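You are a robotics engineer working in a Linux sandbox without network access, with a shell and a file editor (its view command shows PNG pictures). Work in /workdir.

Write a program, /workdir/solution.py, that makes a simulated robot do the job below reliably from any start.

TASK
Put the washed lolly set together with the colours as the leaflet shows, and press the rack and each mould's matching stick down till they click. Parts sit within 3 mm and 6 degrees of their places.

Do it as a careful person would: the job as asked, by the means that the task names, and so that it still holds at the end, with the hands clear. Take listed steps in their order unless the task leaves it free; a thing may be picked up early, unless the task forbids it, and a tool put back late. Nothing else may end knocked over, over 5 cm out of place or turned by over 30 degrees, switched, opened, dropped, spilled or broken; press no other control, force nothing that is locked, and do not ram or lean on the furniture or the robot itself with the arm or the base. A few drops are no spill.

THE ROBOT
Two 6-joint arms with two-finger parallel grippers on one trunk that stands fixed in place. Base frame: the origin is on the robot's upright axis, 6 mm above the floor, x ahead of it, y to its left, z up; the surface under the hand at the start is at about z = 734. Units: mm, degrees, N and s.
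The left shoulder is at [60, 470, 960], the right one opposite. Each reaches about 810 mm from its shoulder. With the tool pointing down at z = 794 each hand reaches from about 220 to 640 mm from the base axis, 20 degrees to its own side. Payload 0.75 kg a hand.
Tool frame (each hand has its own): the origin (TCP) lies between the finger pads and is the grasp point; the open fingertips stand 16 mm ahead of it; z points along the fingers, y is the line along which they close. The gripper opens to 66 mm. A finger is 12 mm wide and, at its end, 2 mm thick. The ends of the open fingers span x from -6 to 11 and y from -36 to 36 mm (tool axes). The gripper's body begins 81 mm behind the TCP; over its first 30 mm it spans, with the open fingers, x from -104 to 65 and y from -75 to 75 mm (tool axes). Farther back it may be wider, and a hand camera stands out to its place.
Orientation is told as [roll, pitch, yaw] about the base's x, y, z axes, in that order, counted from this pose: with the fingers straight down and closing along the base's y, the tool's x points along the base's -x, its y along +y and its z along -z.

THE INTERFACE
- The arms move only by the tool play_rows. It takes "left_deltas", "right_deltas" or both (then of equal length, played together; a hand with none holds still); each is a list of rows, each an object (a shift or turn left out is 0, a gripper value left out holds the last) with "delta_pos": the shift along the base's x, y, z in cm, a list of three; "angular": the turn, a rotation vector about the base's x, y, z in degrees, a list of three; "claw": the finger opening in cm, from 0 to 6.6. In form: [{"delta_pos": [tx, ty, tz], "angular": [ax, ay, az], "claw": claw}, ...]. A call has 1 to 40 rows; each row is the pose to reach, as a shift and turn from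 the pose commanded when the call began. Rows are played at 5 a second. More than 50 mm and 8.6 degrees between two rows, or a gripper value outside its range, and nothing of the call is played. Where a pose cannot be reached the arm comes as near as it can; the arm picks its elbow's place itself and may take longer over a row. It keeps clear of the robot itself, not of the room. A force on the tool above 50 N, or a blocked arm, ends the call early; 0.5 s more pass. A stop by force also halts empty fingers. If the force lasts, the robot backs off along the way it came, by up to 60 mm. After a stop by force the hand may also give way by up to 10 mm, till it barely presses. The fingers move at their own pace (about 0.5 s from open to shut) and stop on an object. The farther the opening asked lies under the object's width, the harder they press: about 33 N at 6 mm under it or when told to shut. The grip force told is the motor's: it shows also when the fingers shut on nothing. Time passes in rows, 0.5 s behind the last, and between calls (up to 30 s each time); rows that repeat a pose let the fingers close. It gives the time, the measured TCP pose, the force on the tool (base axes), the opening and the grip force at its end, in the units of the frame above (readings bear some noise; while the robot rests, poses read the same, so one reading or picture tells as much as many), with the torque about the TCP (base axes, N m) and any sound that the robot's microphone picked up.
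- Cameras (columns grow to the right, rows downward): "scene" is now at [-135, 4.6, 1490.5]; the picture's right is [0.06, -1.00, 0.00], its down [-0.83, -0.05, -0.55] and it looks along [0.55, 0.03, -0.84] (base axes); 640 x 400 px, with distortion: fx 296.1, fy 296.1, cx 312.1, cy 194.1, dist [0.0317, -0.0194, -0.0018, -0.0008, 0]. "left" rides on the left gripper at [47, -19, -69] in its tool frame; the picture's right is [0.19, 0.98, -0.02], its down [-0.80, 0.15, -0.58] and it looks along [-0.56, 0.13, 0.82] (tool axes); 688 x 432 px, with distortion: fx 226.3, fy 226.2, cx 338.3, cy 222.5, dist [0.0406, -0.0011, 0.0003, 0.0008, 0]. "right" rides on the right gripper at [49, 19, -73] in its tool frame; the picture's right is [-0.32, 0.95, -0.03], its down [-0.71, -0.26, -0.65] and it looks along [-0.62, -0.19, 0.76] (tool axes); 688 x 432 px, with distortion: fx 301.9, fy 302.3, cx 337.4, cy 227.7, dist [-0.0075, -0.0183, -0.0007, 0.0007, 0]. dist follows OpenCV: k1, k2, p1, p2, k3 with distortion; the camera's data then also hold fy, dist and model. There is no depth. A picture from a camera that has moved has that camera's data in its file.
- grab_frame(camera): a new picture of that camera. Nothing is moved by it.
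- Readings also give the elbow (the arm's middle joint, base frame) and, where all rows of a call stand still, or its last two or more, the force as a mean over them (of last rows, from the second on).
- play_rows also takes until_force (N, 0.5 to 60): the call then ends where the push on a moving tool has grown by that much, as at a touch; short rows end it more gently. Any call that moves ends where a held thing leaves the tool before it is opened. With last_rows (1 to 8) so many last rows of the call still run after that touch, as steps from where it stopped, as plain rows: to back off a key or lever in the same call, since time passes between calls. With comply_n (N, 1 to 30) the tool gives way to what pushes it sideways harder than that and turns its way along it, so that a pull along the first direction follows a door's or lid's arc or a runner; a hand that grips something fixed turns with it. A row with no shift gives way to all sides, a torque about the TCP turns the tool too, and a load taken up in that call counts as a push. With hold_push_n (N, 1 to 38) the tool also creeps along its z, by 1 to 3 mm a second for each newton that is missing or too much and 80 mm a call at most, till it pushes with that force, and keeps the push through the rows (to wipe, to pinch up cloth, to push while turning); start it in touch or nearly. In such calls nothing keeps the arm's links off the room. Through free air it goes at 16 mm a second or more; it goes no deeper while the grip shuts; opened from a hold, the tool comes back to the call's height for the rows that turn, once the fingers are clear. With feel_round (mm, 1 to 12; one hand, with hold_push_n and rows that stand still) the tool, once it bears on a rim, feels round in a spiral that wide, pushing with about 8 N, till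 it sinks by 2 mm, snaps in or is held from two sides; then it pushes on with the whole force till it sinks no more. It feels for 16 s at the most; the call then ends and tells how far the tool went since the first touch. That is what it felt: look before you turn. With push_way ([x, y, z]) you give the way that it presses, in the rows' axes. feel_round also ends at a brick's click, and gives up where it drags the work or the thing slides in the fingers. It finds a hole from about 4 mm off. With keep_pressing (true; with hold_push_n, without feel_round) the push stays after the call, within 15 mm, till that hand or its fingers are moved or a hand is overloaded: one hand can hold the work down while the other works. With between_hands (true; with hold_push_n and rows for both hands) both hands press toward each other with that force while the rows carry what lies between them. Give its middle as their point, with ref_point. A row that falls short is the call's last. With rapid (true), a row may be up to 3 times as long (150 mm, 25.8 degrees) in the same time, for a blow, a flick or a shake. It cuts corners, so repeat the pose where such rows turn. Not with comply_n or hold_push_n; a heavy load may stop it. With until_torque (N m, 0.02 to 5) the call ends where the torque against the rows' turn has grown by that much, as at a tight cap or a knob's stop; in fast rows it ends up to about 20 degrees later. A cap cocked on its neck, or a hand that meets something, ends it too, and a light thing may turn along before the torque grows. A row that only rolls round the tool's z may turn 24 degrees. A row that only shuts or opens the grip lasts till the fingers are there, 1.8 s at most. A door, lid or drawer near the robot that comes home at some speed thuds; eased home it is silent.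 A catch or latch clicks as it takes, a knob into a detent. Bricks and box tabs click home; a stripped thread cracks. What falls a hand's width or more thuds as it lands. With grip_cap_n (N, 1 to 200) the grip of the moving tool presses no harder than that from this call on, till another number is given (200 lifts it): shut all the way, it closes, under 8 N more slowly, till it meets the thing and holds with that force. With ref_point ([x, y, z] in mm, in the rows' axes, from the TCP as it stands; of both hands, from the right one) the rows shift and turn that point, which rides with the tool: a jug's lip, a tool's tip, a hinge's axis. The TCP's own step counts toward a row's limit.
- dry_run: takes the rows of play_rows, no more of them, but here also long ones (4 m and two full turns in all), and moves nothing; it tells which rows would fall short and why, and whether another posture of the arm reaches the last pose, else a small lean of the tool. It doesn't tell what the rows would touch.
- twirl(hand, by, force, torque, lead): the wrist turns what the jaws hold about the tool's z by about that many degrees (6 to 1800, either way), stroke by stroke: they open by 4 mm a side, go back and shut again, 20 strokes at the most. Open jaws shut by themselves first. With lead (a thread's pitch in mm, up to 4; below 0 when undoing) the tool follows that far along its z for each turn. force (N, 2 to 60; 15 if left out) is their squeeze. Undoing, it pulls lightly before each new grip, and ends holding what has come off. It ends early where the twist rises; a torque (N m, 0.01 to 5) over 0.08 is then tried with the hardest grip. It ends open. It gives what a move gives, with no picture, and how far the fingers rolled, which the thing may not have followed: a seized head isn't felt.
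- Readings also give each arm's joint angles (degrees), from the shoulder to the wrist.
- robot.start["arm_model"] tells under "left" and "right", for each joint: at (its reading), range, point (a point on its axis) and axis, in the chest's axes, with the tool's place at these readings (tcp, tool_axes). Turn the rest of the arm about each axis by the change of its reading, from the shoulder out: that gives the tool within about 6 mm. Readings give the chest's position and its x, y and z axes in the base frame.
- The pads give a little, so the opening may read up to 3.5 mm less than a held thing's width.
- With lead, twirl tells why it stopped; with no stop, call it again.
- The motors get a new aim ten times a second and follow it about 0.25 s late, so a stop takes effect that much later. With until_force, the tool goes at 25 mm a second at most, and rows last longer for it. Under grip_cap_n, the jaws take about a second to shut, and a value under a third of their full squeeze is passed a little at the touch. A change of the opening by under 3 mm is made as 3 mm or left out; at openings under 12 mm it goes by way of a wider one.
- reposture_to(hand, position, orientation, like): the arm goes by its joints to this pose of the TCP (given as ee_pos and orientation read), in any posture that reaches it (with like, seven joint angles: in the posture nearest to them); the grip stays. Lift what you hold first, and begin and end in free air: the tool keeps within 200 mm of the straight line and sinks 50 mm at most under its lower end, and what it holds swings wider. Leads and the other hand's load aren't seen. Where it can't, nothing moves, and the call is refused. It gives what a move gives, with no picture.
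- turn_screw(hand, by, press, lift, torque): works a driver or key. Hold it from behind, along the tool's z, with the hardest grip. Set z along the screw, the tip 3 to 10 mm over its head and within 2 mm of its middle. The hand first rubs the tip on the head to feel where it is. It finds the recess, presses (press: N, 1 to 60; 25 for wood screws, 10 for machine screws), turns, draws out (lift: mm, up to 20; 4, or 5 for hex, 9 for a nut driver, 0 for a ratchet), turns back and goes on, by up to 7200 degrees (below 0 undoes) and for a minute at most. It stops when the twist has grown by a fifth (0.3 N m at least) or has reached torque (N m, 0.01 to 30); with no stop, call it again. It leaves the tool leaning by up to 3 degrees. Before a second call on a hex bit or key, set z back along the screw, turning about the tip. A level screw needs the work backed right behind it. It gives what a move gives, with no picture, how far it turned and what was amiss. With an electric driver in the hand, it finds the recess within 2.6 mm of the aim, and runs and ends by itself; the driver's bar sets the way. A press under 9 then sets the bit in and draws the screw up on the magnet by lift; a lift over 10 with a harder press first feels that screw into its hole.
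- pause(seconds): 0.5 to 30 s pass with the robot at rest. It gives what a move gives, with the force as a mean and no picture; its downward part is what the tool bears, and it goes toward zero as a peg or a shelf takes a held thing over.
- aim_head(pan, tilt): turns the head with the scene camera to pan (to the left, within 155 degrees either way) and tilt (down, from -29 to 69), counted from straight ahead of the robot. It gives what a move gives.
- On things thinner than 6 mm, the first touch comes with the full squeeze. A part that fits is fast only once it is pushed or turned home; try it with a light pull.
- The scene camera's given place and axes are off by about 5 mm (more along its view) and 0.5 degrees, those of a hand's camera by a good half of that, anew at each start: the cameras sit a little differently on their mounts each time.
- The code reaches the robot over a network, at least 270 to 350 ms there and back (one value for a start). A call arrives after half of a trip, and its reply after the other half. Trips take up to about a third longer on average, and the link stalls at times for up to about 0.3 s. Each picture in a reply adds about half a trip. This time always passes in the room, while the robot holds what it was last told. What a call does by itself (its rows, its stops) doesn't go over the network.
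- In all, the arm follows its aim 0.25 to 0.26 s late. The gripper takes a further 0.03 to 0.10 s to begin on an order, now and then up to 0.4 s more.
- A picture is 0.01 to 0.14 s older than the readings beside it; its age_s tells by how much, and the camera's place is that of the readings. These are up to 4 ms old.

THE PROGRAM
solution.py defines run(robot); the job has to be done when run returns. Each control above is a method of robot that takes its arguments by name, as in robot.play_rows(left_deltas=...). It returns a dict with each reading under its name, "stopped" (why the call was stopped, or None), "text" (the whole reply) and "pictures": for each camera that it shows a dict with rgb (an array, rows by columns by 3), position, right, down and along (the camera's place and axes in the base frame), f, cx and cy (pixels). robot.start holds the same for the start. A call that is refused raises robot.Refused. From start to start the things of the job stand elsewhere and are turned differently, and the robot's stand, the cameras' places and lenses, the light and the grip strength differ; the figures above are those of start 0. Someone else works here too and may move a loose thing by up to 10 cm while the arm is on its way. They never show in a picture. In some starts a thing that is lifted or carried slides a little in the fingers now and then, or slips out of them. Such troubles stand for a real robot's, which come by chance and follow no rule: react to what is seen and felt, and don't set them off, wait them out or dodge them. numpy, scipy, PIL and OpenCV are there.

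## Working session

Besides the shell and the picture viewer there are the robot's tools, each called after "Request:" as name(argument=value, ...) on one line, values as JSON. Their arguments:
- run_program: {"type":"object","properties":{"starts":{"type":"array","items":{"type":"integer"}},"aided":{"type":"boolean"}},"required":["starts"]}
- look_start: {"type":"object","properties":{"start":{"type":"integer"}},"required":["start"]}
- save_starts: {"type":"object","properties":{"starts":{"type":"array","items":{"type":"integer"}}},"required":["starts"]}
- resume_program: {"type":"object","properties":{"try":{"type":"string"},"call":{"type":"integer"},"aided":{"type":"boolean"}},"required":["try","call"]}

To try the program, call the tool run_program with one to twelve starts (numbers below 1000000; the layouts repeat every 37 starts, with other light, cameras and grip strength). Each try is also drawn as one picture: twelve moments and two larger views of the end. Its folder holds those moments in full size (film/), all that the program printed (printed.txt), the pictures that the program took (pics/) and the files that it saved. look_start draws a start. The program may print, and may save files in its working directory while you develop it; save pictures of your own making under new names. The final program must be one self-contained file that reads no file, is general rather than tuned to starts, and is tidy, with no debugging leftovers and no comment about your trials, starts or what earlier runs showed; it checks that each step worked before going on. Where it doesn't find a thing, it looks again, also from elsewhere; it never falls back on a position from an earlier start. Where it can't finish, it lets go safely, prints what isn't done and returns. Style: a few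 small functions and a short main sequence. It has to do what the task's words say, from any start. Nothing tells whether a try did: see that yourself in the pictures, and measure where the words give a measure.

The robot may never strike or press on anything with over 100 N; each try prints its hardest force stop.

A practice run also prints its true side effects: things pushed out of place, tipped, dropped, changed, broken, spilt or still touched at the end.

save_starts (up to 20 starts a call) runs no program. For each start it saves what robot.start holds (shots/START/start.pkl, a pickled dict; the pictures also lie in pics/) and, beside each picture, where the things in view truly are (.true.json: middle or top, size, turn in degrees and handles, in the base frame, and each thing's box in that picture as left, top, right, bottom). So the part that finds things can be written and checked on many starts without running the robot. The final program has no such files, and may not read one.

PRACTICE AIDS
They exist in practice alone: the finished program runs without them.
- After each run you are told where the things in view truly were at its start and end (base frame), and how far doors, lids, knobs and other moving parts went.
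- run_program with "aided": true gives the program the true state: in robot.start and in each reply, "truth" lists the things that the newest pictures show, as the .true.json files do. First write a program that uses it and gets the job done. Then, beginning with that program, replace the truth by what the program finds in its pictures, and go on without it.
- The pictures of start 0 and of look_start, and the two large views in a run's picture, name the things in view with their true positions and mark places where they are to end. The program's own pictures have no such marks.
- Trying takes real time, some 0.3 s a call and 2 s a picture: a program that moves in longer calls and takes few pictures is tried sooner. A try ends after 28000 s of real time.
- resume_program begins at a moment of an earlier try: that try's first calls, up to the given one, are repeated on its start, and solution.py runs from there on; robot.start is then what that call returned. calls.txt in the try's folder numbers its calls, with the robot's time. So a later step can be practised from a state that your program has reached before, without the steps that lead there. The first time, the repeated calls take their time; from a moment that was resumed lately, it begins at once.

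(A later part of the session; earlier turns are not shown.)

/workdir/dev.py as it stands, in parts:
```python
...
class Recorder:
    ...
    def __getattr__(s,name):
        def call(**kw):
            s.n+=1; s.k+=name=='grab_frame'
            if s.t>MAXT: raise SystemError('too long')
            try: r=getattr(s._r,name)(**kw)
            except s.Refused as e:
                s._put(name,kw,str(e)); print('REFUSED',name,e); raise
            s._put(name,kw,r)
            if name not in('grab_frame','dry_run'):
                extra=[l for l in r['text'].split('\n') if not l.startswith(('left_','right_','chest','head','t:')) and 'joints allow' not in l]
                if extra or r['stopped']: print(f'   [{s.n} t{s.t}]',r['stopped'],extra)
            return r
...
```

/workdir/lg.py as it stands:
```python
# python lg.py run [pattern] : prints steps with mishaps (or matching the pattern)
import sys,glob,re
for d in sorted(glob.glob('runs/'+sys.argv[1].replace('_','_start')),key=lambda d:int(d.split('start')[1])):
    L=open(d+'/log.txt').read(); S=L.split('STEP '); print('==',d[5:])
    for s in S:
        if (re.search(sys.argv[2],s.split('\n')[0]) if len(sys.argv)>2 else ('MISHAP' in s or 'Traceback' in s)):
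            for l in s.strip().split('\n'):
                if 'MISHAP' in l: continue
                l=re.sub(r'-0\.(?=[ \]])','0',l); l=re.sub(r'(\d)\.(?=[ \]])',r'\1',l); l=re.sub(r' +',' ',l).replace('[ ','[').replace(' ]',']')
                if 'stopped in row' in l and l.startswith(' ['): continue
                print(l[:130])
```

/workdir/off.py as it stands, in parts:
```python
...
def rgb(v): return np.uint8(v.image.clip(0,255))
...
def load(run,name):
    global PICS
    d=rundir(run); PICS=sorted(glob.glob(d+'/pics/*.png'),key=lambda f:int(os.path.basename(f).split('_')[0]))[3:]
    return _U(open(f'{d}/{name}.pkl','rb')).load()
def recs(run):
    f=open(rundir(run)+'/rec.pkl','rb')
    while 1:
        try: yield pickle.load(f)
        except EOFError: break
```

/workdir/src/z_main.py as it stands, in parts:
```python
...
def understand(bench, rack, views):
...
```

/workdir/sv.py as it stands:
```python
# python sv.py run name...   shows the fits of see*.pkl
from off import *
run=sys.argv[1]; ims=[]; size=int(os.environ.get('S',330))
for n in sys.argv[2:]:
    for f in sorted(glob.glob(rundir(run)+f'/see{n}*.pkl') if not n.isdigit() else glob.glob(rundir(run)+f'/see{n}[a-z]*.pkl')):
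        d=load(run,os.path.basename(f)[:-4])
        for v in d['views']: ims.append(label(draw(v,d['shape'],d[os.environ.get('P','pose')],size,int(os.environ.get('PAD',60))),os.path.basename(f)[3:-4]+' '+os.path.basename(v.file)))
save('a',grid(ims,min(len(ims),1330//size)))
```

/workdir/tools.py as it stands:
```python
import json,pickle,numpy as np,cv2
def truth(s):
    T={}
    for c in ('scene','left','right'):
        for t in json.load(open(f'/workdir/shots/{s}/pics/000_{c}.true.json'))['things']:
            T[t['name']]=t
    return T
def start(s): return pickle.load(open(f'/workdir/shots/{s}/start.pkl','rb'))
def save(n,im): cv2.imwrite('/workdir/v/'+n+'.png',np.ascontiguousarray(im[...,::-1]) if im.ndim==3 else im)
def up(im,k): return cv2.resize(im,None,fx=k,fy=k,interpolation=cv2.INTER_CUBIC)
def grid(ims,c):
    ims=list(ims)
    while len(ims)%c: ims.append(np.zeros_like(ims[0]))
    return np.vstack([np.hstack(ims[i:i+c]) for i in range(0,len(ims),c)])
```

Request:
run_program(starts=[1,2,3,4,13,19,21,22,27,30,34,36])

```text
start 1: the program did not end by itself; ended at 172 s after 86 calls; force stops 0; side effects: none; picture: runs/024_start1/film.png
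truly, at the start (base frame, mm): lolly stand middle [536.0, -6.0, 779.0], turned 89.0 degrees; orange lolly mould middle [553.0, 315.0, 778.0], turned -139.0 degrees; blue lolly mould middle [647.0, 24.0, 778.0], turned 25.0 degrees; green lolly mould middle [606.0, 168.0, 778.0], turned -170.0 degrees; purple lolly mould middle [334.0, 242.0, 778.0], turned -68.0 degrees; yellow lolly mould middle [481.0, 163.0, 778.0], turned 94.0 degrees; red lolly mould middle [328.0, 342.0, 778.0], turned 73.0 degrees; lolly rack middle [378.0, 53.0, 755.0], turned -88.0 degrees; orange lolly stick middle [300.0, -243.0, 769.0], turned 74.0 degrees; blue lolly stick middle [626.0, -179.0, 763.0], turned -151.0 degrees; green lolly stick middle [541.0, -232.0, 792.0], turned -148.0 degrees; purple lolly stick middle [332.0, -276.0, 756.0], turned 55.0 degrees; yellow lolly stick middle [339.0, -108.0, 762.0], turned 86.0 degrees; red lolly stick middle [541.0, -146.0, 792.0], turned 109.0 degrees; stick block middle [461.0, -190.0, 757.0], turned -90.0 degrees; crank grip middle [436.0, -364.0, 754.0], turned 127.0 degrees
truly, at the end (base frame, mm): lolly stand middle [536.0, -6.0, 779.0], turned 89.0 degrees; orange lolly mould middle [553.0, 315.0, 778.0], turned -139.0 degrees; blue lolly mould middle [647.0, 24.0, 778.0], turned 25.0 degrees; green lolly mould middle [606.0, 168.0, 778.0], turned -170.0 degrees; purple lolly mould middle [334.0, 242.0, 778.0], turned -68.0 degrees; yellow lolly mould middle [481.0, 163.0, 778.0], turned 94.0 degrees; red lolly mould middle [328.0, 342.0, 778.0], turned 73.0 degrees; lolly rack middle [378.0, 53.0, 755.0], turned -88.0 degrees; orange lolly stick middle [300.0, -243.0, 769.0], turned 74.0 degrees; blue lolly stick middle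 [626.0, -179.0, 763.0], turned -151.0 degrees; green lolly stick middle [541.0, -232.0, 792.0], turned -148.0 degrees; purple lolly stick middle [332.0, -276.0, 756.0], turned 55.0 degrees; yellow lolly stick middle [339.0, -108.0, 762.0], turned 86.0 degrees; red lolly stick middle [541.0, -146.0, 792.0], turned 109.0 degrees; green pump head middle [297.0, 458.0, 751.0], turned -57.0 degrees; drive plate middle [344.0, -466.0, 767.0], turned -135.0 degrees

start 2: the program ran to its end; ended at 1302 s after 566 calls; force stops 0; side effects: none; picture: runs/024_start2/film.png
truly, at the start (base frame, mm): lolly stand middle [528.0, 185.0, 781.0], turned -95.0 degrees; purple lolly mould middle [563.0, 482.0, 781.0], turned 98.0 degrees; yellow lolly mould middle [364.0, 415.0, 781.0], turned -86.0 degrees; green lolly mould middle [443.0, 407.0, 781.0], turned 84.0 degrees; red lolly mould middle [547.0, 369.0, 781.0], turned -17.0 degrees; orange lolly mould middle [364.0, 310.0, 781.0], turned 50.0 degrees; blue lolly mould middle [469.0, 494.0, 781.0], turned 19.0 degrees; lolly rack middle [352.0, 153.0, 760.0], turned -77.0 degrees; purple lolly stick middle [652.0, -79.0, 767.0], turned 70.0 degrees; yellow lolly stick middle [333.0, -108.0, 767.0], turned -91.0 degrees; green lolly stick middle [322.0, -4.0, 767.0], turned -143.0 degrees; red lolly stick middle [571.0, 28.0, 767.0], turned -168.0 degrees; orange lolly stick middle [489.0, -93.0, 793.0], turned 104.0 degrees; blue lolly stick middle [485.0, 33.0, 767.0], turned 95.0 degrees; stick block middle [484.0, -56.0, 762.0], turned -83.0 degrees; green pump head middle [288.0, 501.0, 759.0], turned -81.0 degrees
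truly, at the end (base frame, mm): lolly stand middle [365.0, 120.0, 781.0], turned -94.0 degrees; purple lolly mould middle [341.0, 177.0, 788.0], turned -94.0 degrees; yellow lolly mould middle [336.0, 121.0, 788.0], turned -94.0 degrees; green lolly mould middle [332.0, 65.0, 788.0], turned 86.0 degrees; red lolly mould middle [396.0, 174.0, 788.0], turned 86.0 degrees; orange lolly mould middle [392.0, 118.0, 788.0], turned 88.0 degrees; blue lolly mould middle [389.0, 63.0, 788.0], turned -93.0 degrees; lolly rack middle [365.0, 120.0, 816.0], turned 86.0 degrees; purple lolly stick middle [341.0, 177.0, 813.0], turned 86.0 degrees; yellow lolly stick middle [336.0, 120.0, 814.0], turned 86.0 degrees; green lolly stick middle [332.0, 65.0, 814.0], turned -97.0 degrees; red lolly stick middle [396.0, 173.0, 814.0], turned 86.0 degrees; orange lolly stick middle [392.0, 117.0, 814.0], turned -95.0 degrees; blue lolly stick middle [389.0, 63.0, 815.0], turned 85.0 degrees; green pump head middle [288.0, 501.0, 759.0], turned -81.0 degrees; pump collar middle [368.0, 526.0, 764.0], turned 102.0 degrees
real 1368 cpu 147 mishaps 3 The lolly set is put together.

start 3: the program ran to its end; ended at 1217 s after 555 calls; force stops 0; side effects: none; picture: runs/024_start3/film.png
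truly, at the start (base frame, mm): lolly stand middle [531.0, 26.0, 776.0], turned -79.0 degrees; purple lolly mould middle [495.0, 187.0, 776.0], turned -145.0 degrees; yellow lolly mould middle [302.0, 145.0, 776.0], turned -46.0 degrees; green lolly mould middle [372.0, 286.0, 776.0], turned -112.0 degrees; red lolly mould middle [527.0, 266.0, 776.0], turned 131.0 degrees; orange lolly mould middle [361.0, 225.0, 776.0], turned 1.0 degrees; blue lolly mould middle [255.0, 264.0, 776.0], turned -68.0 degrees; lolly rack middle [358.0, -2.0, 754.0], turned -72.0 degrees; purple lolly stick middle [504.0, -342.0, 761.0], turned 128.0 degrees; yellow lolly stick middle [648.0, -187.0, 761.0], turned 20.0 degrees; green lolly stick middle [273.0, -130.0, 751.0], turned -60.0 degrees; red lolly stick middle [560.0, -139.0, 761.0], turned -109.0 degrees; orange lolly stick middle [358.0, -300.0, 761.0], turned 163.0 degrees; blue lolly stick middle [623.0, -269.0, 759.0], turned -45.0 degrees; stick block middle [490.0, -234.0, 756.0], turned -80.0 degrees; pump collar middle [318.0, 337.0, 756.0], turned 74.0 degrees
truly, at the end (base frame, mm): lolly stand middle [392.0, -15.0, 776.0], turned -78.0 degrees; purple lolly mould middle [350.0, 39.0, 784.0], turned -78.0 degrees; yellow lolly mould middle [363.0, -21.0, 784.0], turned -80.0 degrees; green lolly mould middle [374.0, -80.0, 784.0], turned 101.0 degrees; red lolly mould middle [410.0, 50.0, 784.0], turned 103.0 degrees; orange lolly mould middle [421.0, -8.0, 784.0], turned 104.0 degrees; blue lolly mould middle [434.0, -68.0, 784.0], turned 101.0 degrees; lolly rack middle [392.0, -15.0, 814.0], turned -78.0 degrees; purple lolly stick middle [350.0, 39.0, 812.0], turned 102.0 degrees; yellow lolly stick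 middle [363.0, -21.0, 812.0], turned 101.0 degrees; green lolly stick middle [374.0, -80.0, 812.0], turned 101.0 degrees; red lolly stick middle [410.0, 50.0, 812.0], turned 100.0 degrees; orange lolly stick middle [421.0, -8.0, 812.0], turned -78.0 degrees; blue lolly stick middle [434.0, -68.0, 812.0], turned -78.0 degrees; pump collar middle [371.0, 406.0, 756.0], turned 63.0 degrees; pump barrel middle [511.0, 435.0, 795.0], turned -75.0 degrees
real 1334 cpu 165 mishaps 0 The lolly set is put together.

start 4: the program did not end by itself; ended at 166 s after 84 calls; force stops 0; side effects: none; picture: runs/024_start4/film.png
truly, at the start (base frame, mm): lolly stand middle [622.0, 51.0, 775.0], turned -91.0 degrees; purple lolly mould middle [587.0, 230.0, 774.0], turned -159.0 degrees; yellow lolly mould middle [733.0, 261.0, 774.0], turned 115.0 degrees; red lolly mould middle [350.0, 137.0, 774.0], turned -121.0 degrees; blue lolly mould middle [401.0, 274.0, 774.0], turned -22.0 degrees; orange lolly mould middle [505.0, 103.0, 774.0], turned -57.0 degrees; green lolly mould middle [470.0, 246.0, 774.0], turned -109.0 degrees; lolly rack middle [409.0, -74.0, 754.0], turned 83.0 degrees; purple lolly stick middle [588.0, -333.0, 761.0], turned -155.0 degrees; yellow lolly stick middle [575.0, -108.0, 761.0], turned 77.0 degrees; red lolly stick middle [630.0, -227.0, 761.0], turned -23.0 degrees; blue lolly stick middle [288.0, -192.0, 761.0], turned 66.0 degrees; orange lolly stick middle [534.0, -171.0, 761.0], turned 79.0 degrees; green lolly stick middle [345.0, -361.0, 739.0], turned 55.0 degrees; stick block middle [444.0, -267.0, 755.0], turned -99.0 degrees; green pump head middle [379.0, 361.0, 752.0], turned -94.0 degrees
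truly, at the end (base frame, mm): lolly stand middle [622.0, 51.0, 775.0], turned -91.0 degrees; purple lolly mould middle [587.0, 230.0, 774.0], turned -159.0 degrees; yellow lolly mould middle [733.0, 261.0, 774.0], turned 115.0 degrees; red lolly mould middle [350.0, 137.0, 774.0], turned -121.0 degrees; blue lolly mould middle [401.0, 274.0, 774.0], turned -22.0 degrees; orange lolly mould middle [505.0, 103.0, 774.0], turned -57.0 degrees; green lolly mould middle [470.0, 246.0, 774.0], turned -109.0 degrees; lolly rack middle [409.0, -74.0, 754.0], turned 83.0 degrees; purple lolly stick middle [588.0, -333.0, 761.0], turned -155.0 degrees; yellow lolly stick middle [575.0, -108.0, 761.0], turned 77.0 degrees; red lolly stick middle [630.0, -227.0, 761.0], turned -23.0 degrees; blue lolly stick middle [288.0, -192.0, 761.0], turned 66.0 degrees; orange lolly stick middle [534.0, -171.0, 761.0], turned 79.0 degrees; green lolly stick middle [345.0, -361.0, 739.0], turned 55.0 degrees; crank grip middle [394.0, -452.0, 755.0], turned 101.0 degrees; drive plate middle [309.0, -542.0, 767.0], turned -145.0 degrees

start 13: the program ran to its end; ended at 1205 s after 539 calls; force stops 1, the hardest at 50 N; side effects: lo block was pushed out of place; lo green stick is still touched; picture: runs/024_start13/film.png
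truly, at the start (base frame, mm): lolly stand middle [550.0, 47.0, 776.0], turned -93.0 degrees; yellow lolly mould middle [590.0, 305.0, 775.0], turned 132.0 degrees; green lolly mould middle [594.0, 230.0, 775.0], turned -96.0 degrees; red lolly mould middle [508.0, 315.0, 775.0], turned 7.0 degrees; purple lolly mould middle [386.0, 295.0, 775.0], turned 37.0 degrees; orange lolly mould middle [451.0, 245.0, 775.0], turned 12.0 degrees; blue lolly mould middle [686.0, 252.0, 775.0], turned 33.0 degrees; lolly rack middle [370.0, 69.0, 752.0], turned -95.0 degrees; yellow lolly stick middle [263.0, -227.0, 760.0], turned -109.0 degrees; green lolly stick middle [344.0, -84.0, 760.0], turned -64.0 degrees; red lolly stick middle [558.0, -162.0, 760.0], turned 42.0 degrees; purple lolly stick middle [568.0, -292.0, 760.0], turned -99.0 degrees; orange lolly stick middle [593.0, -214.0, 760.0], turned -42.0 degrees; blue lolly stick middle [577.0, -97.0, 754.0], turned -176.0 degrees; stick block middle [425.0, -194.0, 799.0], turned 81.0 degrees; pump collar middle [438.0, 348.0, 754.0], turned 116.0 degrees
truly, at the end (base frame, mm): lolly stand middle [357.0, 6.0, 776.0], turned -93.0 degrees; yellow lolly mould middle [328.0, 70.0, 784.0], turned 88.0 degrees; green lolly mould middle [326.0, 7.0, 784.0], turned -91.0 degrees; red lolly mould middle [323.0, -56.0, 784.0], turned -92.0 degrees; purple lolly mould middle [392.0, 68.0, 784.0], turned -92.0 degrees; orange lolly mould middle [390.0, 4.0, 784.0], turned 88.0 degrees; blue lolly mould middle [387.0, -60.0, 784.0], turned -94.0 degrees; lolly rack middle [357.0, 6.0, 816.0], turned -92.0 degrees; yellow lolly stick middle [263.0, -230.0, 760.0], turned -120.0 degrees; green lolly stick middle [304.0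, -467.0, 1015.0], turned -180.0 degrees; red lolly stick middle [554.0, -164.0, 760.0], turned 69.0 degrees; purple lolly stick middle [511.0, 89.0, 758.0], turned 89.0 degrees; orange lolly stick middle [390.0, 4.0, 813.0], turned -92.0 degrees; blue lolly stick middle [387.0, -60.0, 813.0], turned -93.0 degrees; green pump head middle [340.0, 451.0, 748.0], turned -66.0 degrees; drive plate middle [359.0, -519.0, 766.0], turned -133.0 degrees
real 1302 cpu 163 mishaps 14 Not in place: red stick, yellow stick, green stick, purple stick

start 19: the program did not end by itself; ended at 166 s after 84 calls; force stops 0; side effects: none; picture: runs/024_start19/film.png
truly, at the start (base frame, mm): lolly stand middle [572.0, 37.0, 766.0], turned 86.0 degrees; purple lolly mould middle [709.0, 300.0, 765.0], turned -30.0 degrees; yellow lolly mould middle [466.0, 255.0, 766.0], turned 70.0 degrees; orange lolly mould middle [344.0, 209.0, 766.0], turned -90.0 degrees; green lolly mould middle [465.0, 9.0, 766.0], turned 66.0 degrees; blue lolly mould middle [631.0, 253.0, 766.0], turned 129.0 degrees; red lolly mould middle [373.0, 384.0, 766.0], turned -169.0 degrees; lolly rack middle [356.0, 30.0, 745.0], turned 88.0 degrees; purple lolly stick middle [305.0, -139.0, 752.0], turned 29.0 degrees; yellow lolly stick middle [283.0, -202.0, 752.0], turned -64.0 degrees; orange lolly stick middle [596.0, -213.0, 752.0], turned -31.0 degrees; green lolly stick middle [390.0, -281.0, 752.0], turned 51.0 degrees; blue lolly stick middle [526.0, -289.0, 752.0], turned 90.0 degrees; red lolly stick middle [533.0, -147.0, 752.0], turned 71.0 degrees; stick block middle [424.0, -201.0, 747.0], turned -99.0 degrees; pump collar middle [448.0, 389.0, 749.0], turned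 135.0 degrees
truly, at the end (base frame, mm): lolly stand middle [572.0, 37.0, 766.0], turned 86.0 degrees; purple lolly mould middle [709.0, 300.0, 765.0], turned -30.0 degrees; yellow lolly mould middle [466.0, 255.0, 766.0], turned 70.0 degrees; orange lolly mould middle [344.0, 209.0, 766.0], turned -90.0 degrees; green lolly mould middle [465.0, 9.0, 766.0], turned 66.0 degrees; blue lolly mould middle [631.0, 253.0, 766.0], turned 129.0 degrees; red lolly mould middle [373.0, 384.0, 766.0], turned -169.0 degrees; lolly rack middle [356.0, 30.0, 745.0], turned 88.0 degrees; purple lolly stick middle [305.0, -139.0, 752.0], turned 29.0 degrees; yellow lolly stick middle [283.0, -202.0, 752.0], turned -64.0 degrees; orange lolly stick middle [596.0, -213.0, 752.0], turned -31.0 degrees; green lolly stick middle [390.0, -281.0, 752.0], turned 51.0 degrees; blue lolly stick middle [526.0, -289.0, 752.0], turned 90.0 degrees; red lolly stick middle [533.0, -147.0, 752.0], turned 71.0 degrees; drive plate middle [287.0, -465.0, 762.0], turned -93.0 degrees; green pump head middle [405.0, 487.0, 744.0], turned -50.0 degrees

start 21: the program ran to its end; ended at 1210 s after 556 calls; force stops 0; side effects: none; picture: runs/024_start21/film.png
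truly, at the start (base frame, mm): lolly stand middle [561.0, 109.0, 777.0], turned -71.0 degrees; yellow lolly mould middle [339.0, 194.0, 776.0], turned 101.0 degrees; green lolly mould middle [405.0, 276.0, 776.0], turned -83.0 degrees; red lolly mould middle [276.0, 384.0, 776.0], turned -19.0 degrees; purple lolly mould middle [548.0, 268.0, 776.0], turned -151.0 degrees; orange lolly mould middle [622.0, 333.0, 776.0], turned 49.0 degrees; blue lolly mould middle [335.0, 291.0, 776.0], turned -62.0 degrees; lolly rack middle [374.0, 46.0, 755.0], turned -88.0 degrees; yellow lolly stick middle [407.0, -102.0, 789.0], turned -57.0 degrees; green lolly stick middle [493.0, -47.0, 762.0], turned 66.0 degrees; red lolly stick middle [606.0, -62.0, 762.0], turned 170.0 degrees; purple lolly stick middle [674.0, -38.0, 756.0], turned -43.0 degrees; orange lolly stick middle [343.0, -193.0, 762.0], turned 13.0 degrees; blue lolly stick middle [511.0, -224.0, 762.0], turned 71.0 degrees; stick block middle [486.0, -134.0, 757.0], turned -84.0 degrees; pump collar middle [397.0, 471.0, 757.0], turned 64.0 degrees
truly, at the end (base frame, mm): lolly stand middle [353.0, 41.0, 777.0], turned -88.0 degrees; yellow lolly mould middle [321.0, 98.0, 785.0], turned 93.0 degrees; green lolly mould middle [324.0, 40.0, 785.0], turned -85.0 degrees; red lolly mould middle [326.0, -21.0, 785.0], turned 94.0 degrees; purple lolly mould middle [381.0, 100.0, 785.0], turned -90.0 degrees; orange lolly mould middle [383.0, 42.0, 785.0], turned -88.0 degrees; blue lolly mould middle [385.0, -18.0, 785.0], turned 93.0 degrees; lolly rack middle [353.0, 41.0, 814.0], turned -88.0 degrees; yellow lolly stick middle [321.0, 98.0, 811.0], turned -88.0 degrees; green lolly stick middle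 [324.0, 40.0, 812.0], turned 92.0 degrees; red lolly stick middle [326.0, -21.0, 812.0], turned 91.0 degrees; purple lolly stick middle [380.0, 100.0, 812.0], turned 90.0 degrees; orange lolly stick middle [383.0, 43.0, 811.0], turned 91.0 degrees; blue lolly stick middle [384.0, -17.0, 811.0], turned 91.0 degrees; green pump head middle [278.0, 464.0, 752.0], turned -119.0 degrees; pump collar middle [397.0, 471.0, 757.0], turned 64.0 degrees
real 1287 cpu 119 mishaps 5 The lolly set is put together.

start 22: the program did not end by itself; ended at 171 s after 86 calls; force stops 0; side effects: none; picture: runs/024_start22/film.png
truly, at the start (base frame, mm): lolly stand middle [514.0, -10.0, 775.0], turned -169.0 degrees; blue lolly mould middle [563.0, 139.0, 775.0], turned 155.0 degrees; yellow lolly mould middle [495.0, 135.0, 775.0], turned 111.0 degrees; purple lolly mould middle [334.0, 226.0, 775.0], turned -55.0 degrees; green lolly mould middle [406.0, 130.0, 775.0], turned -23.0 degrees; red lolly mould middle [642.0, 194.0, 775.0], turned -43.0 degrees; orange lolly mould middle [285.0, 169.0, 775.0], turned 105.0 degrees; lolly rack middle [320.0, -44.0, 751.0], turned 95.0 degrees; blue lolly stick middle [618.0, -256.0, 759.0], turned 11.0 degrees; yellow lolly stick middle [326.0, -337.0, 759.0], turned -26.0 degrees; purple lolly stick middle [307.0, -223.0, 760.0], turned -85.0 degrees; green lolly stick middle [514.0, -219.0, 759.0], turned -80.0 degrees; red lolly stick middle [633.0, -151.0, 757.0], turned 134.0 degrees; orange lolly stick middle [531.0, -139.0, 759.0], turned -151.0 degrees; pump collar middle [409.0, 212.0, 753.0], turned 77.0 degrees; green pump head middle [276.0, 309.0, 748.0], turned -19.0 degrees
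truly, at the end (base frame, mm): lolly stand middle [514.0, -10.0, 775.0], turned -169.0 degrees; blue lolly mould middle [563.0, 139.0, 775.0], turned 155.0 degrees; yellow lolly mould middle [495.0, 135.0, 775.0], turned 111.0 degrees; purple lolly mould middle [334.0, 226.0, 775.0], turned -55.0 degrees; green lolly mould middle [406.0, 130.0, 775.0], turned -23.0 degrees; red lolly mould middle [642.0, 194.0, 775.0], turned -43.0 degrees; orange lolly mould middle [285.0, 169.0, 775.0], turned 105.0 degrees; lolly rack middle [320.0, -44.0, 751.0], turned 95.0 degrees; blue lolly stick middle [618.0, -256.0, 759.0], turned 11.0 degrees; yellow lolly stick middle [326.0, -337.0, 759.0], turned -26.0 degrees; purple lolly stick middle [307.0, -223.0, 760.0], turned -85.0 degrees; green lolly stick middle [514.0, -219.0, 759.0], turned -80.0 degrees; red lolly stick middle [633.0, -151.0, 757.0], turned 134.0 degrees; orange lolly stick middle [531.0, -139.0, 759.0], turned -151.0 degrees; drip grid middle [323.0, 514.0, 749.0], turned -84.0 degrees; pump collar middle [374.0, 366.0, 753.0], turned 125.0 degrees

start 27: the program ran to its end; ended at 1205 s after 557 calls; force stops 0; side effects: none; picture: runs/024_start27/film.png
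truly, at the start (base frame, mm): lolly stand middle [564.0, -166.0, 781.0], turned -103.0 degrees; purple lolly mould middle [592.0, 25.0, 780.0], turned -49.0 degrees; yellow lolly mould middle [302.0, -277.0, 780.0], turned -178.0 degrees; red lolly mould middle [341.0, 110.0, 780.0], turned 71.0 degrees; blue lolly mould middle [512.0, 32.0, 780.0], turned 27.0 degrees; orange lolly mould middle [386.0, 167.0, 780.0], turned -160.0 degrees; green lolly mould middle [415.0, 74.0, 780.0], turned 111.0 degrees; lolly rack middle [387.0, -142.0, 758.0], turned 77.0 degrees; purple lolly stick middle [650.0, -459.0, 765.0], turned -44.0 degrees; yellow lolly stick middle [319.0, -325.0, 766.0], turned -54.0 degrees; red lolly stick middle [369.0, -463.0, 765.0], turned -123.0 degrees; blue lolly stick middle [461.0, -475.0, 765.0], turned 84.0 degrees; orange lolly stick middle [603.0, -337.0, 766.0], turned -83.0 degrees; green lolly stick middle [327.0, -392.0, 780.0], turned 77.0 degrees; stick block middle [436.0, -383.0, 760.0], turned -96.0 degrees; pump collar middle [445.0, 211.0, 760.0], turned 92.0 degrees
truly, at the end (base frame, mm): 
real 1320 cpu 190 mishaps 2 The lolly set is put together.

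start 30: the program did not end by itself; ended at 172 s after 84 calls; force stops 0; side effects: none; picture: runs/024_start30/film.png
truly, at the start (base frame, mm): lolly stand middle [514.0, 1.0, 766.0], turned -87.0 degrees; yellow lolly mould middle [540.0, 316.0, 766.0], turned -176.0 degrees; green lolly mould middle [342.0, 273.0, 766.0], turned -18.0 degrees; red lolly mould middle [578.0, 174.0, 766.0], turned -9.0 degrees; purple lolly mould middle [514.0, 206.0, 766.0], turned -63.0 degrees; orange lolly mould middle [626.0, -62.0, 766.0], turned -106.0 degrees; blue lolly mould middle [679.0, 259.0, 766.0], turned -124.0 degrees; lolly rack middle [355.0, 49.0, 745.0], turned -99.0 degrees; yellow lolly stick middle [523.0, -179.0, 752.0], turned 140.0 degrees; green lolly stick middle [355.0, -110.0, 752.0], turned 84.0 degrees; red lolly stick middle [582.0, -170.0, 752.0], turned -70.0 degrees; purple lolly stick middle [552.0, -275.0, 752.0], turned -64.0 degrees; orange lolly stick middle [355.0, -289.0, 752.0], turned -96.0 degrees; blue lolly stick middle [270.0, -176.0, 752.0], turned 163.0 degrees; stick block middle [405.0, -200.0, 747.0], turned -98.0 degrees; pump collar middle [413.0, 354.0, 748.0], turned 129.0 degrees
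truly, at the end (base frame, mm): lolly stand middle [514.0, 1.0, 766.0], turned -87.0 degrees; yellow lolly mould middle [540.0, 316.0, 766.0], turned -176.0 degrees; green lolly mould middle [342.0, 273.0, 766.0], turned -18.0 degrees; red lolly mould middle [578.0, 174.0, 766.0], turned -9.0 degrees; purple lolly mould middle [514.0, 206.0, 766.0], turned -63.0 degrees; orange lolly mould middle [626.0, -62.0, 766.0], turned -106.0 degrees; blue lolly mould middle [679.0, 259.0, 766.0], turned -124.0 degrees; lolly rack middle [355.0, 49.0, 745.0], turned -99.0 degrees; yellow lolly stick middle [523.0, -179.0, 752.0], turned 140.0 degrees; green lolly stick middle [355.0, -110.0, 752.0], turned 84.0 degrees; red lolly stick middle [582.0, -170.0, 752.0], turned -70.0 degrees; purple lolly stick middle [552.0, -275.0, 752.0], turned -64.0 degrees; orange lolly stick middle [355.0, -289.0, 752.0], turned -96.0 degrees; blue lolly stick middle [270.0, -176.0, 752.0], turned 163.0 degrees; green pump head middle [366.0, 412.0, 743.0], turned -50.0 degrees; drive plate middle [305.0, -430.0, 759.0], turned -107.0 degrees

start 34: the program did not end by itself; ended at 178 s after 86 calls; force stops 0; side effects: none; picture: runs/024_start34/film.png
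truly, at the start (base frame, mm): lolly stand middle [574.0, -64.0, 763.0], turned 153.0 degrees; purple lolly mould middle [375.0, 175.0, 763.0], turned -95.0 degrees; yellow lolly mould middle [481.0, 140.0, 763.0], turned 45.0 degrees; orange lolly mould middle [590.0, 149.0, 763.0], turned -84.0 degrees; green lolly mould middle [481.0, 61.0, 763.0], turned 51.0 degrees; blue lolly mould middle [366.0, 81.0, 763.0], turned -137.0 degrees; red lolly mould middle [397.0, 241.0, 763.0], turned 42.0 degrees; lolly rack middle [361.0, -81.0, 742.0], turned -109.0 degrees; purple lolly stick middle [692.0, -410.0, 749.0], turned 83.0 degrees; yellow lolly stick middle [293.0, -266.0, 749.0], turned -148.0 degrees; orange lolly stick middle [264.0, -338.0, 749.0], turned -85.0 degrees; green lolly stick middle [388.0, -377.0, 763.0], turned 111.0 degrees; blue lolly stick middle [443.0, -210.0, 771.0], turned 120.0 degrees; red lolly stick middle [564.0, -251.0, 749.0], turned -116.0 degrees; stick block middle [418.0, -324.0, 744.0], turned -103.0 degrees; green pump head middle [401.0, 302.0, 741.0], turned -83.0 degrees
truly, at the end (base frame, mm): lolly stand middle [574.0, -64.0, 763.0], turned 153.0 degrees; purple lolly mould middle [375.0, 175.0, 763.0], turned -95.0 degrees; yellow lolly mould middle [481.0, 140.0, 763.0], turned 45.0 degrees; orange lolly mould middle [590.0, 149.0, 763.0], turned -84.0 degrees; green lolly mould middle [481.0, 61.0, 763.0], turned 51.0 degrees; blue lolly mould middle [366.0, 81.0, 763.0], turned -137.0 degrees; red lolly mould middle [397.0, 241.0, 763.0], turned 42.0 degrees; lolly rack middle [361.0, -81.0, 742.0], turned -109.0 degrees; purple lolly stick middle [692.0, -410.0, 749.0], turned 83.0 degrees; yellow lolly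 stick middle [293.0, -266.0, 749.0], turned -148.0 degrees; orange lolly stick middle [264.0, -338.0, 749.0], turned -85.0 degrees; green lolly stick middle [388.0, -377.0, 763.0], turned 111.0 degrees; blue lolly stick middle [443.0, -210.0, 771.0], turned 120.0 degrees; red lolly stick middle [564.0, -251.0, 749.0], turned -116.0 degrees; crank grip middle [369.0, -485.0, 744.0], turned 114.0 degrees; drive plate middle [309.0, -594.0, 758.0], turned -87.0 degrees

start 36: the program ran to its end; ended at 1140 s after 553 calls; force stops 0; side effects: none; picture: runs/024_start36/film.png
truly, at the start (base frame, mm): lolly stand middle [571.0, 2.0, 777.0], turned -110.0 degrees; yellow lolly mould middle [568.0, 158.0, 777.0], turned -133.0 degrees; green lolly mould middle [437.0, 338.0, 777.0], turned 112.0 degrees; red lolly mould middle [517.0, 291.0, 777.0], turned -52.0 degrees; purple lolly mould middle [633.0, 185.0, 777.0], turned -38.0 degrees; orange lolly mould middle [584.0, 228.0, 777.0], turned 52.0 degrees; blue lolly mould middle [506.0, 173.0, 777.0], turned 79.0 degrees; lolly rack middle [386.0, 12.0, 757.0], turned -90.0 degrees; yellow lolly stick middle [491.0, -115.0, 770.0], turned 76.0 degrees; green lolly stick middle [606.0, -171.0, 764.0], turned 147.0 degrees; red lolly stick middle [571.0, -262.0, 764.0], turned -100.0 degrees; purple lolly stick middle [516.0, -337.0, 742.0], turned 94.0 degrees; orange lolly stick middle [290.0, -250.0, 764.0], turned -140.0 degrees; blue lolly stick middle [307.0, -153.0, 764.0], turned 107.0 degrees; stick block middle [439.0, -213.0, 758.0], turned -100.0 degrees; crank grip middle [405.0, -368.0, 758.0], turned 37.0 degrees
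truly, at the end (base frame, mm): lolly stand middle [357.0, -10.0, 777.0], turned -90.0 degrees; yellow lolly mould middle [328.0, 46.0, 784.0], turned 88.0 degrees; green lolly mould middle [329.0, -10.0, 784.0], turned 90.0 degrees; red lolly mould middle [329.0, -66.0, 784.0], turned -90.0 degrees; purple lolly mould middle [384.0, 45.0, 784.0], turned -90.0 degrees; orange lolly mould middle [384.0, -10.0, 784.0], turned -90.0 degrees; blue lolly mould middle [384.0, -65.0, 784.0], turned 90.0 degrees; lolly rack middle [357.0, -10.0, 812.0], turned -90.0 degrees; yellow lolly stick middle [329.0, 46.0, 810.0], turned 90.0 degrees; green lolly stick middle [329.0, -11.0, 810.0], turned -92.0 degrees; red lolly stick middle [329.0, -66.0, 810.0], turned -90.0 degrees; purple lolly stick middle [384.0, 45.0, 810.0], turned -90.0 degrees; orange lolly stick middle [384.0, -11.0, 810.0], turned 89.0 degrees; blue lolly stick middle [384.0, -65.0, 810.0], turned 91.0 degrees; drive plate middle [314.0, -447.0, 772.0], turned -91.0 degrees; crank grip middle [405.0, -368.0, 758.0], turned 37.0 degrees
real 1317 cpu 148 mishaps 2 The lolly set is put together.
```

```bash
cd /workdir && for s in 1 4 19 22 30 34; do echo "== $s"; cat runs/024_start$s/printed.txt | tail -2; cut -c1-80 runs/024_start$s/log.txt | tail -2; done; cat /sys/fs/cgroup/memory.{max,peak,events} 2>/dev/null; free -m; dmesg 2>/dev/null | grep -i -E "oom|killed" | tail -3
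```

```text
== 1
[('stand', 0.86), ('rack', 1.0), ('red mould', 0.9), ('orange mould', 0.93), ('y
block [ 460.7 -189.3  767.6] 0.9045005488474204
== 4
[('stand', 0.87), ('rack', 1.0), ('red mould', 0.91), ('orange mould', 0.95), ('
block [ 443.8 -270.4  764.4] 0.9883512544802867
== 19
CAL [15, 12] [0.9 0.7 1.  1.3 1.9 0.5] [-4.8 -8.6 -4.6 -0.5 -7. ]
== 22
CAL [8, 12] [1.  0.9 1.1 1.9 1.2 1.3] [ 6.2  4.5 -0.6  1.1  6.9]
== 30
CAL [13, 13] [0.9 0.8 0.9 1.5 1.  0.5] [  2.8 -15.8  -5.1   0.5  -4.7]
== 34
[('stand', 0.9), ('rack', 1.0), ('red mould', 0.84), ('orange mould', 0.93), ('y
block [ 420.6 -324.5  753.5] 0.9473684210526315
               total        used        free      shared  buff/cache   available
Mem:            3983         360        3406          13         442        3622
Swap:              0           0           0
```

```bash
cd /workdir && grep -h block runs/024*/log.txt; python lg.py 024_13
```

```text
block [ 460.7 -189.3  767.6] 0.9045005488474204
block [368.2 265.1 764.5] 0.4192513368983957
block [482.6 -48.7 770.2] 0.946985446985447
block [ 486.3 -130.   765.8] 0.9666958808063103
block [ 434.9 -380.8  770.5] 0.9273797841020608
block [ 489.7 -237.9  765.5] 0.9936936936936936
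block [ 420.6 -324.5  753.5] 0.9473684210526315
block [ 435.  -219.4  767.6] 0.9948805460750854
block [ 443.8 -270.4  764.4] 0.9883512544802867
== 024_start13
set_aside blue stick 82 169.4
 pick blue stick right 7.9 584 [0.1 0.5 -0.9 574.2 -113.2 758.6]
 see blue stick 1 0.97 [0.2 -0.1 0.2 0 -0.1 0] 84
 see blue stick 1 0.97 [-0.1 0.1 -0.3 0 0 0] 86
the right arm stopped: stopped in row 8 (right hand): the force on the tool passed its limit at 50 N (the readings are from after 
 [88 t216.5] None ['stops so far: 1, the hardest at 50 N']
 [89 t217.8] None ['stops so far: 1, the hardest at 50 N']
 [90 t219.9] None ['stops so far: 1, the hardest at 50 N']
 pick blue stick right 8.4 1774 [0.1 0.5 -0.9 573.3 -107.9 761.3]
 [91 t227.0] None ['stops so far: 1, the hardest at 50 N']
 [92 t232.7] None ['stops so far: 1, the hardest at 50 N']
 see blue stick 1 0.74 [0.1 0.3 -1.5 0 -1.2 -0.3] 93
 [94 t235.4] None ['stops so far: 1, the hardest at 50 N']
 see blue stick 1 0.54 [0.5 0.2 -0.9 0 0.9 0.2] 95
 [96 t237.7] None ['stops so far: 1, the hardest at 50 N']
 [97 t239.2] None ['stops so far: 1, the hardest at 50 N']
 shut right blue stick 7.0 8.1 0 [0.2 1.5 0 -0.4 0.1 -0.2] 97 239.2
 [98 t241.3] None ['stops so far: 1, the hardest at 50 N']
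 [99 t247.5] None ['stops so far: 1, the hardest at 50 N']
 [100 t253.6] None ['stops so far: 1, the hardest at 50 N']
 [101 t255.9] None ['stops so far: 1, the hardest at 50 N']
 [102 t257.7] None ['stops so far: 1, the hardest at 50 N']
 [103 t260.0] None ['stops so far: 1, the hardest at 50 N']
 [104 t262.3] None ['stops so far: 1, the hardest at 50 N']
seat_stick blue stick 325 730.2
 [326 t737.3] None ['stops so far: 1, the hardest at 50 N']
 [328 t740.3] None ['stops so far: 1, the hardest at 50 N']
 [330 t744.4] None ['stops so far: 1, the hardest at 50 N']
 search blue stick 3 0.92 [376.3 -280.1 762.8] [-0.6 -0.6 -0.5] 331
 pick blue stick right 19.0 468 [-0.2 0.5 -0.8 397.4 -265 787.5]
 [332 t751.1] None ['stops so far: 1, the hardest at 50 N']
 see blue stick 1 0.89 [-0.1 0.1 0.1 0 0.1 -0.1] 333
 [334 t753.6] None ['stops so far: 1, the hardest at 50 N']
 see blue stick 1 0.88 [-0.2 -0.1 -0.2 0 0 0] 335
 [336 t755.9] None ['stops so far: 1, the hardest at 50 N']
 [337 t757.2] None ['stops so far: 1, the hardest at 50 N']
 [338 t758.5] None ['stops so far: 1, the hardest at 50 N']
 [339 t759.7] None ['stops so far: 1, the hardest at 50 N']
 [340 t761.0] None ['stops so far: 1, the hardest at 50 N']
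something is in the right hand's way
 [341 t762.3] None ['stops so far: 1, the hardest at 50 N']
 [342 t763.6] None ['stops so far: 1, the hardest at 50 N']
 [343 t765.6] None ['stops so far: 1, the hardest at 50 N']
 pick blue stick right 19.0 1656 [-0.2 0.5 -0.8 393.8 -269.1 785.5]
 [344 t772.1] None ['stops so far: 1, the hardest at 50 N']
 [345 t777.4] None ['stops so far: 1, the hardest at 50 N']
 see blue stick 1 0.9 [0.3 -0.2 -0.3 0 -0.9 0.6] 346
 [347 t780.0] None ['stops so far: 1, the hardest at 50 N']
 see blue stick 1 0.81 [0.2 0 0 0 0 0] 348
 [349 t782.3] None ['stops so far: 1, the hardest at 50 N']
 [350 t783.6] None ['stops so far: 1, the hardest at 50 N']
 [351 t784.9] None ['stops so far: 1, the hardest at 50 N']
 [352 t786.2] None ['stops so far: 1, the hardest at 50 N']
 [353 t787.4] None ['stops so far: 1, the hardest at 50 N']
 [354 t788.7] None ['stops so far: 1, the hardest at 50 N']
something is in the right hand's way
 [355 t790.0] None ['stops so far: 1, the hardest at 50 N']
 [356 t791.2] None ['stops so far: 1, the hardest at 50 N']
 [357 t793.5] None ['stops so far: 1, the hardest at 50 N']
 pick blue stick right 21.3 601 [-0.1 0.1 -1 397.5 -261.7 788]
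 [358 t803.4] None ['stops so far: 1, the hardest at 50 N']
 see blue stick 1 0.94 [0 0.2 0.3 0 0 0] 359
 [360 t806.0] None ['stops so far: 1, the hardest at 50 N']
 see blue stick 1 0.83 [-0.2 -0.1 -0.1 0 0.1 -0.1] 361
 [362 t808.5] None ['stops so far: 1, the hardest at 50 N']
 [363 t809.8] None ['stops so far: 1, the hardest at 50 N']
 [364 t811.1] None ['stops so far: 1, the hardest at 50 N']
 [365 t812.3] None ['stops so far: 1, the hardest at 50 N']
 [366 t813.8] None ['stops so far: 1, the hardest at 50 N']
 shut right blue stick 6.9 8.1 0 [0.4 0.6 0.3 0.1 -0.1 0.2] 366 813.8
 [367 t815.9] None ['stops so far: 1, the hardest at 50 N']
 meet 10.0 1207 [-0.2 0.9 0.4]
 [368 t824.2] None ['stops so far: 1, the hardest at 50 N']
 [370 t830.1] None ['stops so far: 1, the hardest at 50 N']
 [371 t835.3] None ['stops so far: 1, the hardest at 50 N']
 see blue stick 2 0.75 [-0.1 -0.1 -0.2 0.1 -0.1 -0.6] 372
 [373 t838.0] None ['stops so far: 1, the hardest at 50 N']
 see blue stick 3 0.81 [0 0 0 0.1 0 0] 374
 [375 t840.2] None ['stops so far: 1, the hardest at 50 N']
 [376 t841.7] None ['stops so far: 1, the hardest at 50 N']
 shut left blue stick 11.3 12.7 0 [1.2 0.2 -0.8 0 0.5 -0.2] 376 841.7
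 [377 t843.0] None ['stops so far: 1, the hardest at 50 N']
 [378 t845.3] None ['stops so far: 1, the hardest at 50 N']
 [379 t850.9] None ['stops so far: 1, the hardest at 50 N']
 [380 t857.2] None ['stops so far: 1, the hardest at 50 N']
 [381 t861.4] None ['stops so far: 1, the hardest at 50 N']
 see rack 2 0.95 [-2.3 -0.4 0 0 0 -0.2] 383
 see blue stick 2 0.73 [-0.3 0 0.2 -0.6 -0.1 -0.3] 383
 [384 t864.2] None ['stops so far: 1, the hardest at 50 N']
 [385 t865.4] None ['stops so far: 1, the hardest at 50 N']
 [386 t866.7] None ['stops so far: 1, the hardest at 50 N']
 [387 t869.2] None ['stops so far: 1, the hardest at 50 N']
 [388 t870.5] None ['stops so far: 1, the hardest at 50 N']
 [389 t871.7] None ['stops so far: 1, the hardest at 50 N']
 [390 t873.0] None ['stops so far: 1, the hardest at 50 N']
 [391 t874.9] None ['stops so far: 1, the hardest at 50 N']
 down [0.6 1.1 3.6 0.3 0 0.1] [1.1 -1.5 2.9]
 [392 t876.1] None ['heard: snap', 'stops so far: 1, the hardest at 50 N']
 [393 t877.3] None ['stops so far: 1, the hardest at 50 N']
 pressed True [0.7 0.8 0.8 0.2 -0.1 -0.2] [4 -3.6 6.1]
 [394 t879.0] None ['stops so far: 1, the hardest at 50 N']
 [395 t881.1] None ['stops so far: 1, the hardest at 50 N']
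 see rack 2 0.94 [0 0.1 0 0 0 0] 397
 see blue stick 2 0.99 [1.5 0.7 0.7 0 0 -0.3] 397
SEATED blue stick [1.5 0.7 0.7 0 0 -0.3] 397 881.1
seat_stick purple stick 449 1004.7
 [450 t1010.3] None ['stops so far: 1, the hardest at 50 N']
 [452 t1013.4] None ['stops so far: 1, the hardest at 50 N']
 [454 t1018.4] None ['stops so far: 1, the hardest at 50 N']
 search purple stick 3 0.94 [557.5 -290.5 756.4] [-0.9 0.1 -0.4] 455
 pick purple stick right 25.4 1775 [0.4 0.1 -0.9 568.8 -293.8 770.6]
 [456 t1025.5] None ['stops so far: 1, the hardest at 50 N']
the right arm finds no free way
 [457 t1026.9] None ['stops so far: 1, the hardest at 50 N']
 [458 t1028.1] None ['stops so far: 1, the hardest at 50 N']
 pick purple stick right 28.3 1920 [0.1 -0.2 -1 581.1 -292.5 775.8]
 [459 t1031.4] None ['stops so far: 1, the hardest at 50 N']
 see purple stick 1 0.92 [0 0.1 0.2 0 0 0] 460
 [461 t1034.0] None ['stops so far: 1, the hardest at 50 N']
 see purple stick 1 0.86 [-0.1 0 0 0 -0.3 0.1] 462
 [463 t1036.3] None ['stops so far: 1, the hardest at 50 N']
 [464 t1037.6] None ['stops so far: 1, the hardest at 50 N']
 [465 t1038.8] None ['stops so far: 1, the hardest at 50 N']
 [466 t1040.1] None ['stops so far: 1, the hardest at 50 N']
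 [467 t1041.4] None ['stops so far: 1, the hardest at 50 N']
 [468 t1042.8] None ['stops so far: 1, the hardest at 50 N']
 shut right purple stick 7.0 8.1 0 [-1.4 0 0.7 0 0.3 0.1] 468 1042.8
 [469 t1044.9] None ['stops so far: 1, the hardest at 50 N']
 meet 7.3 1205 [0.1 0.8 0.6]
 [470 t1052.8] None ['stops so far: 1, the hardest at 50 N']
 [472 t1058.0] None ['stops so far: 1, the hardest at 50 N']
 see purple stick 2 0.81 [0 1 -0.3 -0.2 0.4 -0.3] 473
 [474 t1060.7] None ['stops so far: 1, the hardest at 50 N']
 see purple stick 3 0.79 [0.1 0.1 0.3 0.3 0 -0.1] 475
 [476 t1063.2] None ['stops so far: 1, the hardest at 50 N']
 [477 t1064.6] None ['stops so far: 1, the hardest at 50 N']
 shut left purple stick 11.3 12.7 0 [0.6 -0.8 -0.5 -0.2 -0.1 0.2] 477 1064.6
 [478 t1066.9] None ['stops so far: 1, the hardest at 50 N']
 [479 t1069.2] None ['stops so far: 1, the hardest at 50 N']
 [480 t1075.1] None ['stops so far: 1, the hardest at 50 N']
the right arm finds no free way
 [481 t1076.5] None ['stops so far: 1, the hardest at 50 N']
 [482 t1078.6] None ['stops so far: 1, the hardest at 50 N']
 [483 t1080.2] None ['stops so far: 1, the hardest at 50 N']
the right arm finds no free way
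 [484 t1081.7] None ['stops so far: 1, the hardest at 50 N']
 [485 t1082.9] None ['stops so far: 1, the hardest at 50 N']
 [486 t1084.7] None ['stops so far: 1, the hardest at 50 N']
the right arm finds no free way
 [487 t1086.1] None ['stops so far: 1, the hardest at 50 N']
 [488 t1087.4] None ['stops so far: 1, the hardest at 50 N']
 [489 t1092.5] None ['stops so far: 1, the hardest at 50 N']
 [490 t1094.7] None ['stops so far: 1, the hardest at 50 N']
 [491 t1096.4] None ['stops so far: 1, the hardest at 50 N']
 [492 t1097.9] None ['stops so far: 1, the hardest at 50 N']
 [493 t1100.1] None ['stops so far: 1, the hardest at 50 N']
seat_stick green stick 493 1100.1
 [494 t1107.9] None ['stops so far: 1, the hardest at 50 N']
 [496 t1111.4] None ['stops so far: 1, the hardest at 50 N']
 [498 t1115.0] None ['stops so far: 1, the hardest at 50 N']
 search green stick 3 0.9 [330.9 218.8 756.4] [-0.9 0 -0.4] 499
 pick green stick left 17.7 600 [0.1 0.2 -1 360.3 217.7 776.7]
 [500 t1122.8] None ['stops so far: 1, the hardest at 50 N']
 [501 t1129.3] None ['stops so far: 1, the hardest at 50 N']
 see green stick 1 0.84 [0.1 0 -0.1 0 0 0] 502
 [503 t1131.7] None ['stops so far: 1, the hardest at 50 N']
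 see green stick 1 0.72 [-0.3 0.1 0.1 0 0 0] 504
 [505 t1134.1] None ['stops so far: 1, the hardest at 50 N']
 [506 t1135.5] None ['stops so far: 1, the hardest at 50 N']
 shut left green stick 7.0 8.1 0 [-0.7 -1.3 -0.4 0 0.4 0.5] 506 1135.5
 [507 t1137.8] None ['stops so far: 1, the hardest at 50 N']
 meet 7.1 10 [0 -0.9 0.4]
 [508 t1144.5] None ['stops so far: 1, the hardest at 50 N']
 [510 t1150.2] None ['stops so far: 1, the hardest at 50 N']
 see green stick 2 0.8 [-0.2 0 0 -1.7 0.8 -1.1] 511
 [512 t1152.9] None ['stops so far: 1, the hardest at 50 N']
 see green stick 3 0.83 [0.1 0 -0.6 1.5 -0.7 0] 513
 [514 t1155.4] None ['stops so far: 1, the hardest at 50 N']
 [515 t1156.6] None ['stops so far: 1, the hardest at 50 N']
 [516 t1158.1] None ['stops so far: 1, the hardest at 50 N']
 shut right green stick 11.3 12.7 0 [0.4 0 -0.3 0.1 0 -0.1] 516 1158.1
 [517 t1159.6] None ['stops so far: 1, the hardest at 50 N']
 [518 t1161.8] None ['stops so far: 1, the hardest at 50 N']
 [519 t1167.8] None ['stops so far: 1, the hardest at 50 N']
 [520 t1174.2] None ['stops so far: 1, the hardest at 50 N']
the left arm finds no free way
 [521 t1175.8] None ['stops so far: 1, the hardest at 50 N']
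 [522 t1177.0] None ['stops so far: 1, the hardest at 50 N']
 [523 t1178.7] None ['stops so far: 1, the hardest at 50 N']
the left arm finds no free way
 [524 t1180.1] None ['stops so far: 1, the hardest at 50 N']
 [525 t1181.3] None ['stops so far: 1, the hardest at 50 N']
 [526 t1183.0] None ['stops so far: 1, the hardest at 50 N']
the left arm finds no free way
 [527 t1184.4] None ['stops so far: 1, the hardest at 50 N']
 [528 t1185.7] None ['stops so far: 1, the hardest at 50 N']
 [529 t1187.4] None ['stops so far: 1, the hardest at 50 N']
the left arm finds no free way
 [530 t1188.8] None ['stops so far: 1, the hardest at 50 N']
 [531 t1190.0] None ['stops so far: 1, the hardest at 50 N']
the green stick can't be put down as it is held
 [532 t1191.4] None ['stops so far: 1, the hardest at 50 N']
 [533 t1192.6] None ['stops so far: 1, the hardest at 50 N']
the green stick can't be put down as it is held
 [534 t1194.0] None ['stops so far: 1, the hardest at 50 N']
 [535 t1195.2] None ['stops so far: 1, the hardest at 50 N']
the green stick can't be put down as it is held
Stopped: the green stick can't be put down
 [536 t1196.6] None ['stops so far: 1, the hardest at 50 N']
 [537 t1197.8] None ['stops so far: 1, the hardest at 50 N']
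 [538 t1199.3] None ['stops so far: 1, the hardest at 50 N']
 [539 t1205.2] None ['stops so far: 1, the hardest at 50 N']
Not in place: red stick, yellow stick, green stick, purple stick
```

```bash
cd /workdir && sed -i "s/'chest','head','t:')/'chest','head','t:','stops so')/" dev.py && sed -i "s/if 'MISHAP' in l: continue/if 'MISHAP' in l or \"['stops so\" in l: continue/" lg.py
python - <<'E'
from off import *
for name,kw,r,n in recs('024_13'):
    if name=='play_rows' and 82<n<91: print(n,len(list(kw.values())[0]),r['t'],r['right_ee_pos'],r['right_joint angles'],r['right_contact_force'])
d=load('024_13','look'); a=rgb(d['scene']); v=load('024_13','see86stick')['views'][0]
save('a',np.hstack([up(a[40:256,150:480],2),rgb(v)]))
E
```

```text
83 35 209.7 [566.7, -137.5, 815.2] [26.7, 48.0, 0.0, 66.9, 28.2, 47.7, 96.6] [-8.1, -4.3, 7.3]
85 6 212.3 [574.5, -107.3, 814.4] [28.7, 51.3, 0.0, 61.6, 29.6, 46.4, 100.7] [-11.8, -1.6, 25.6]
87 8 215.2 [573.6, -121.9, 755.5] [27.9, 58.2, 0.0, 58.5, 27.1, 47.3, 95.3] [6.6, 4.4, -1.1]
88 2 216.5 [573.7, -122.0, 755.5] [27.9, 58.2, 0.0, 58.5, 27.1, 47.3, 95.7] [-2.9, -1.0, 2.0]
89 2 217.8 [573.8, -122.4, 755.3] [27.9, 58.2, 0.0, 58.5, 26.9, 47.3, 95.8] [-3.7, -1.1, 1.0]
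90 6 219.9 [573.4, -149.3, 818.6] [25.5, 48.0, 0.0, 65.9, 26.8, 49.3, 94.0] [13.7, 7.1, -4.3]
```

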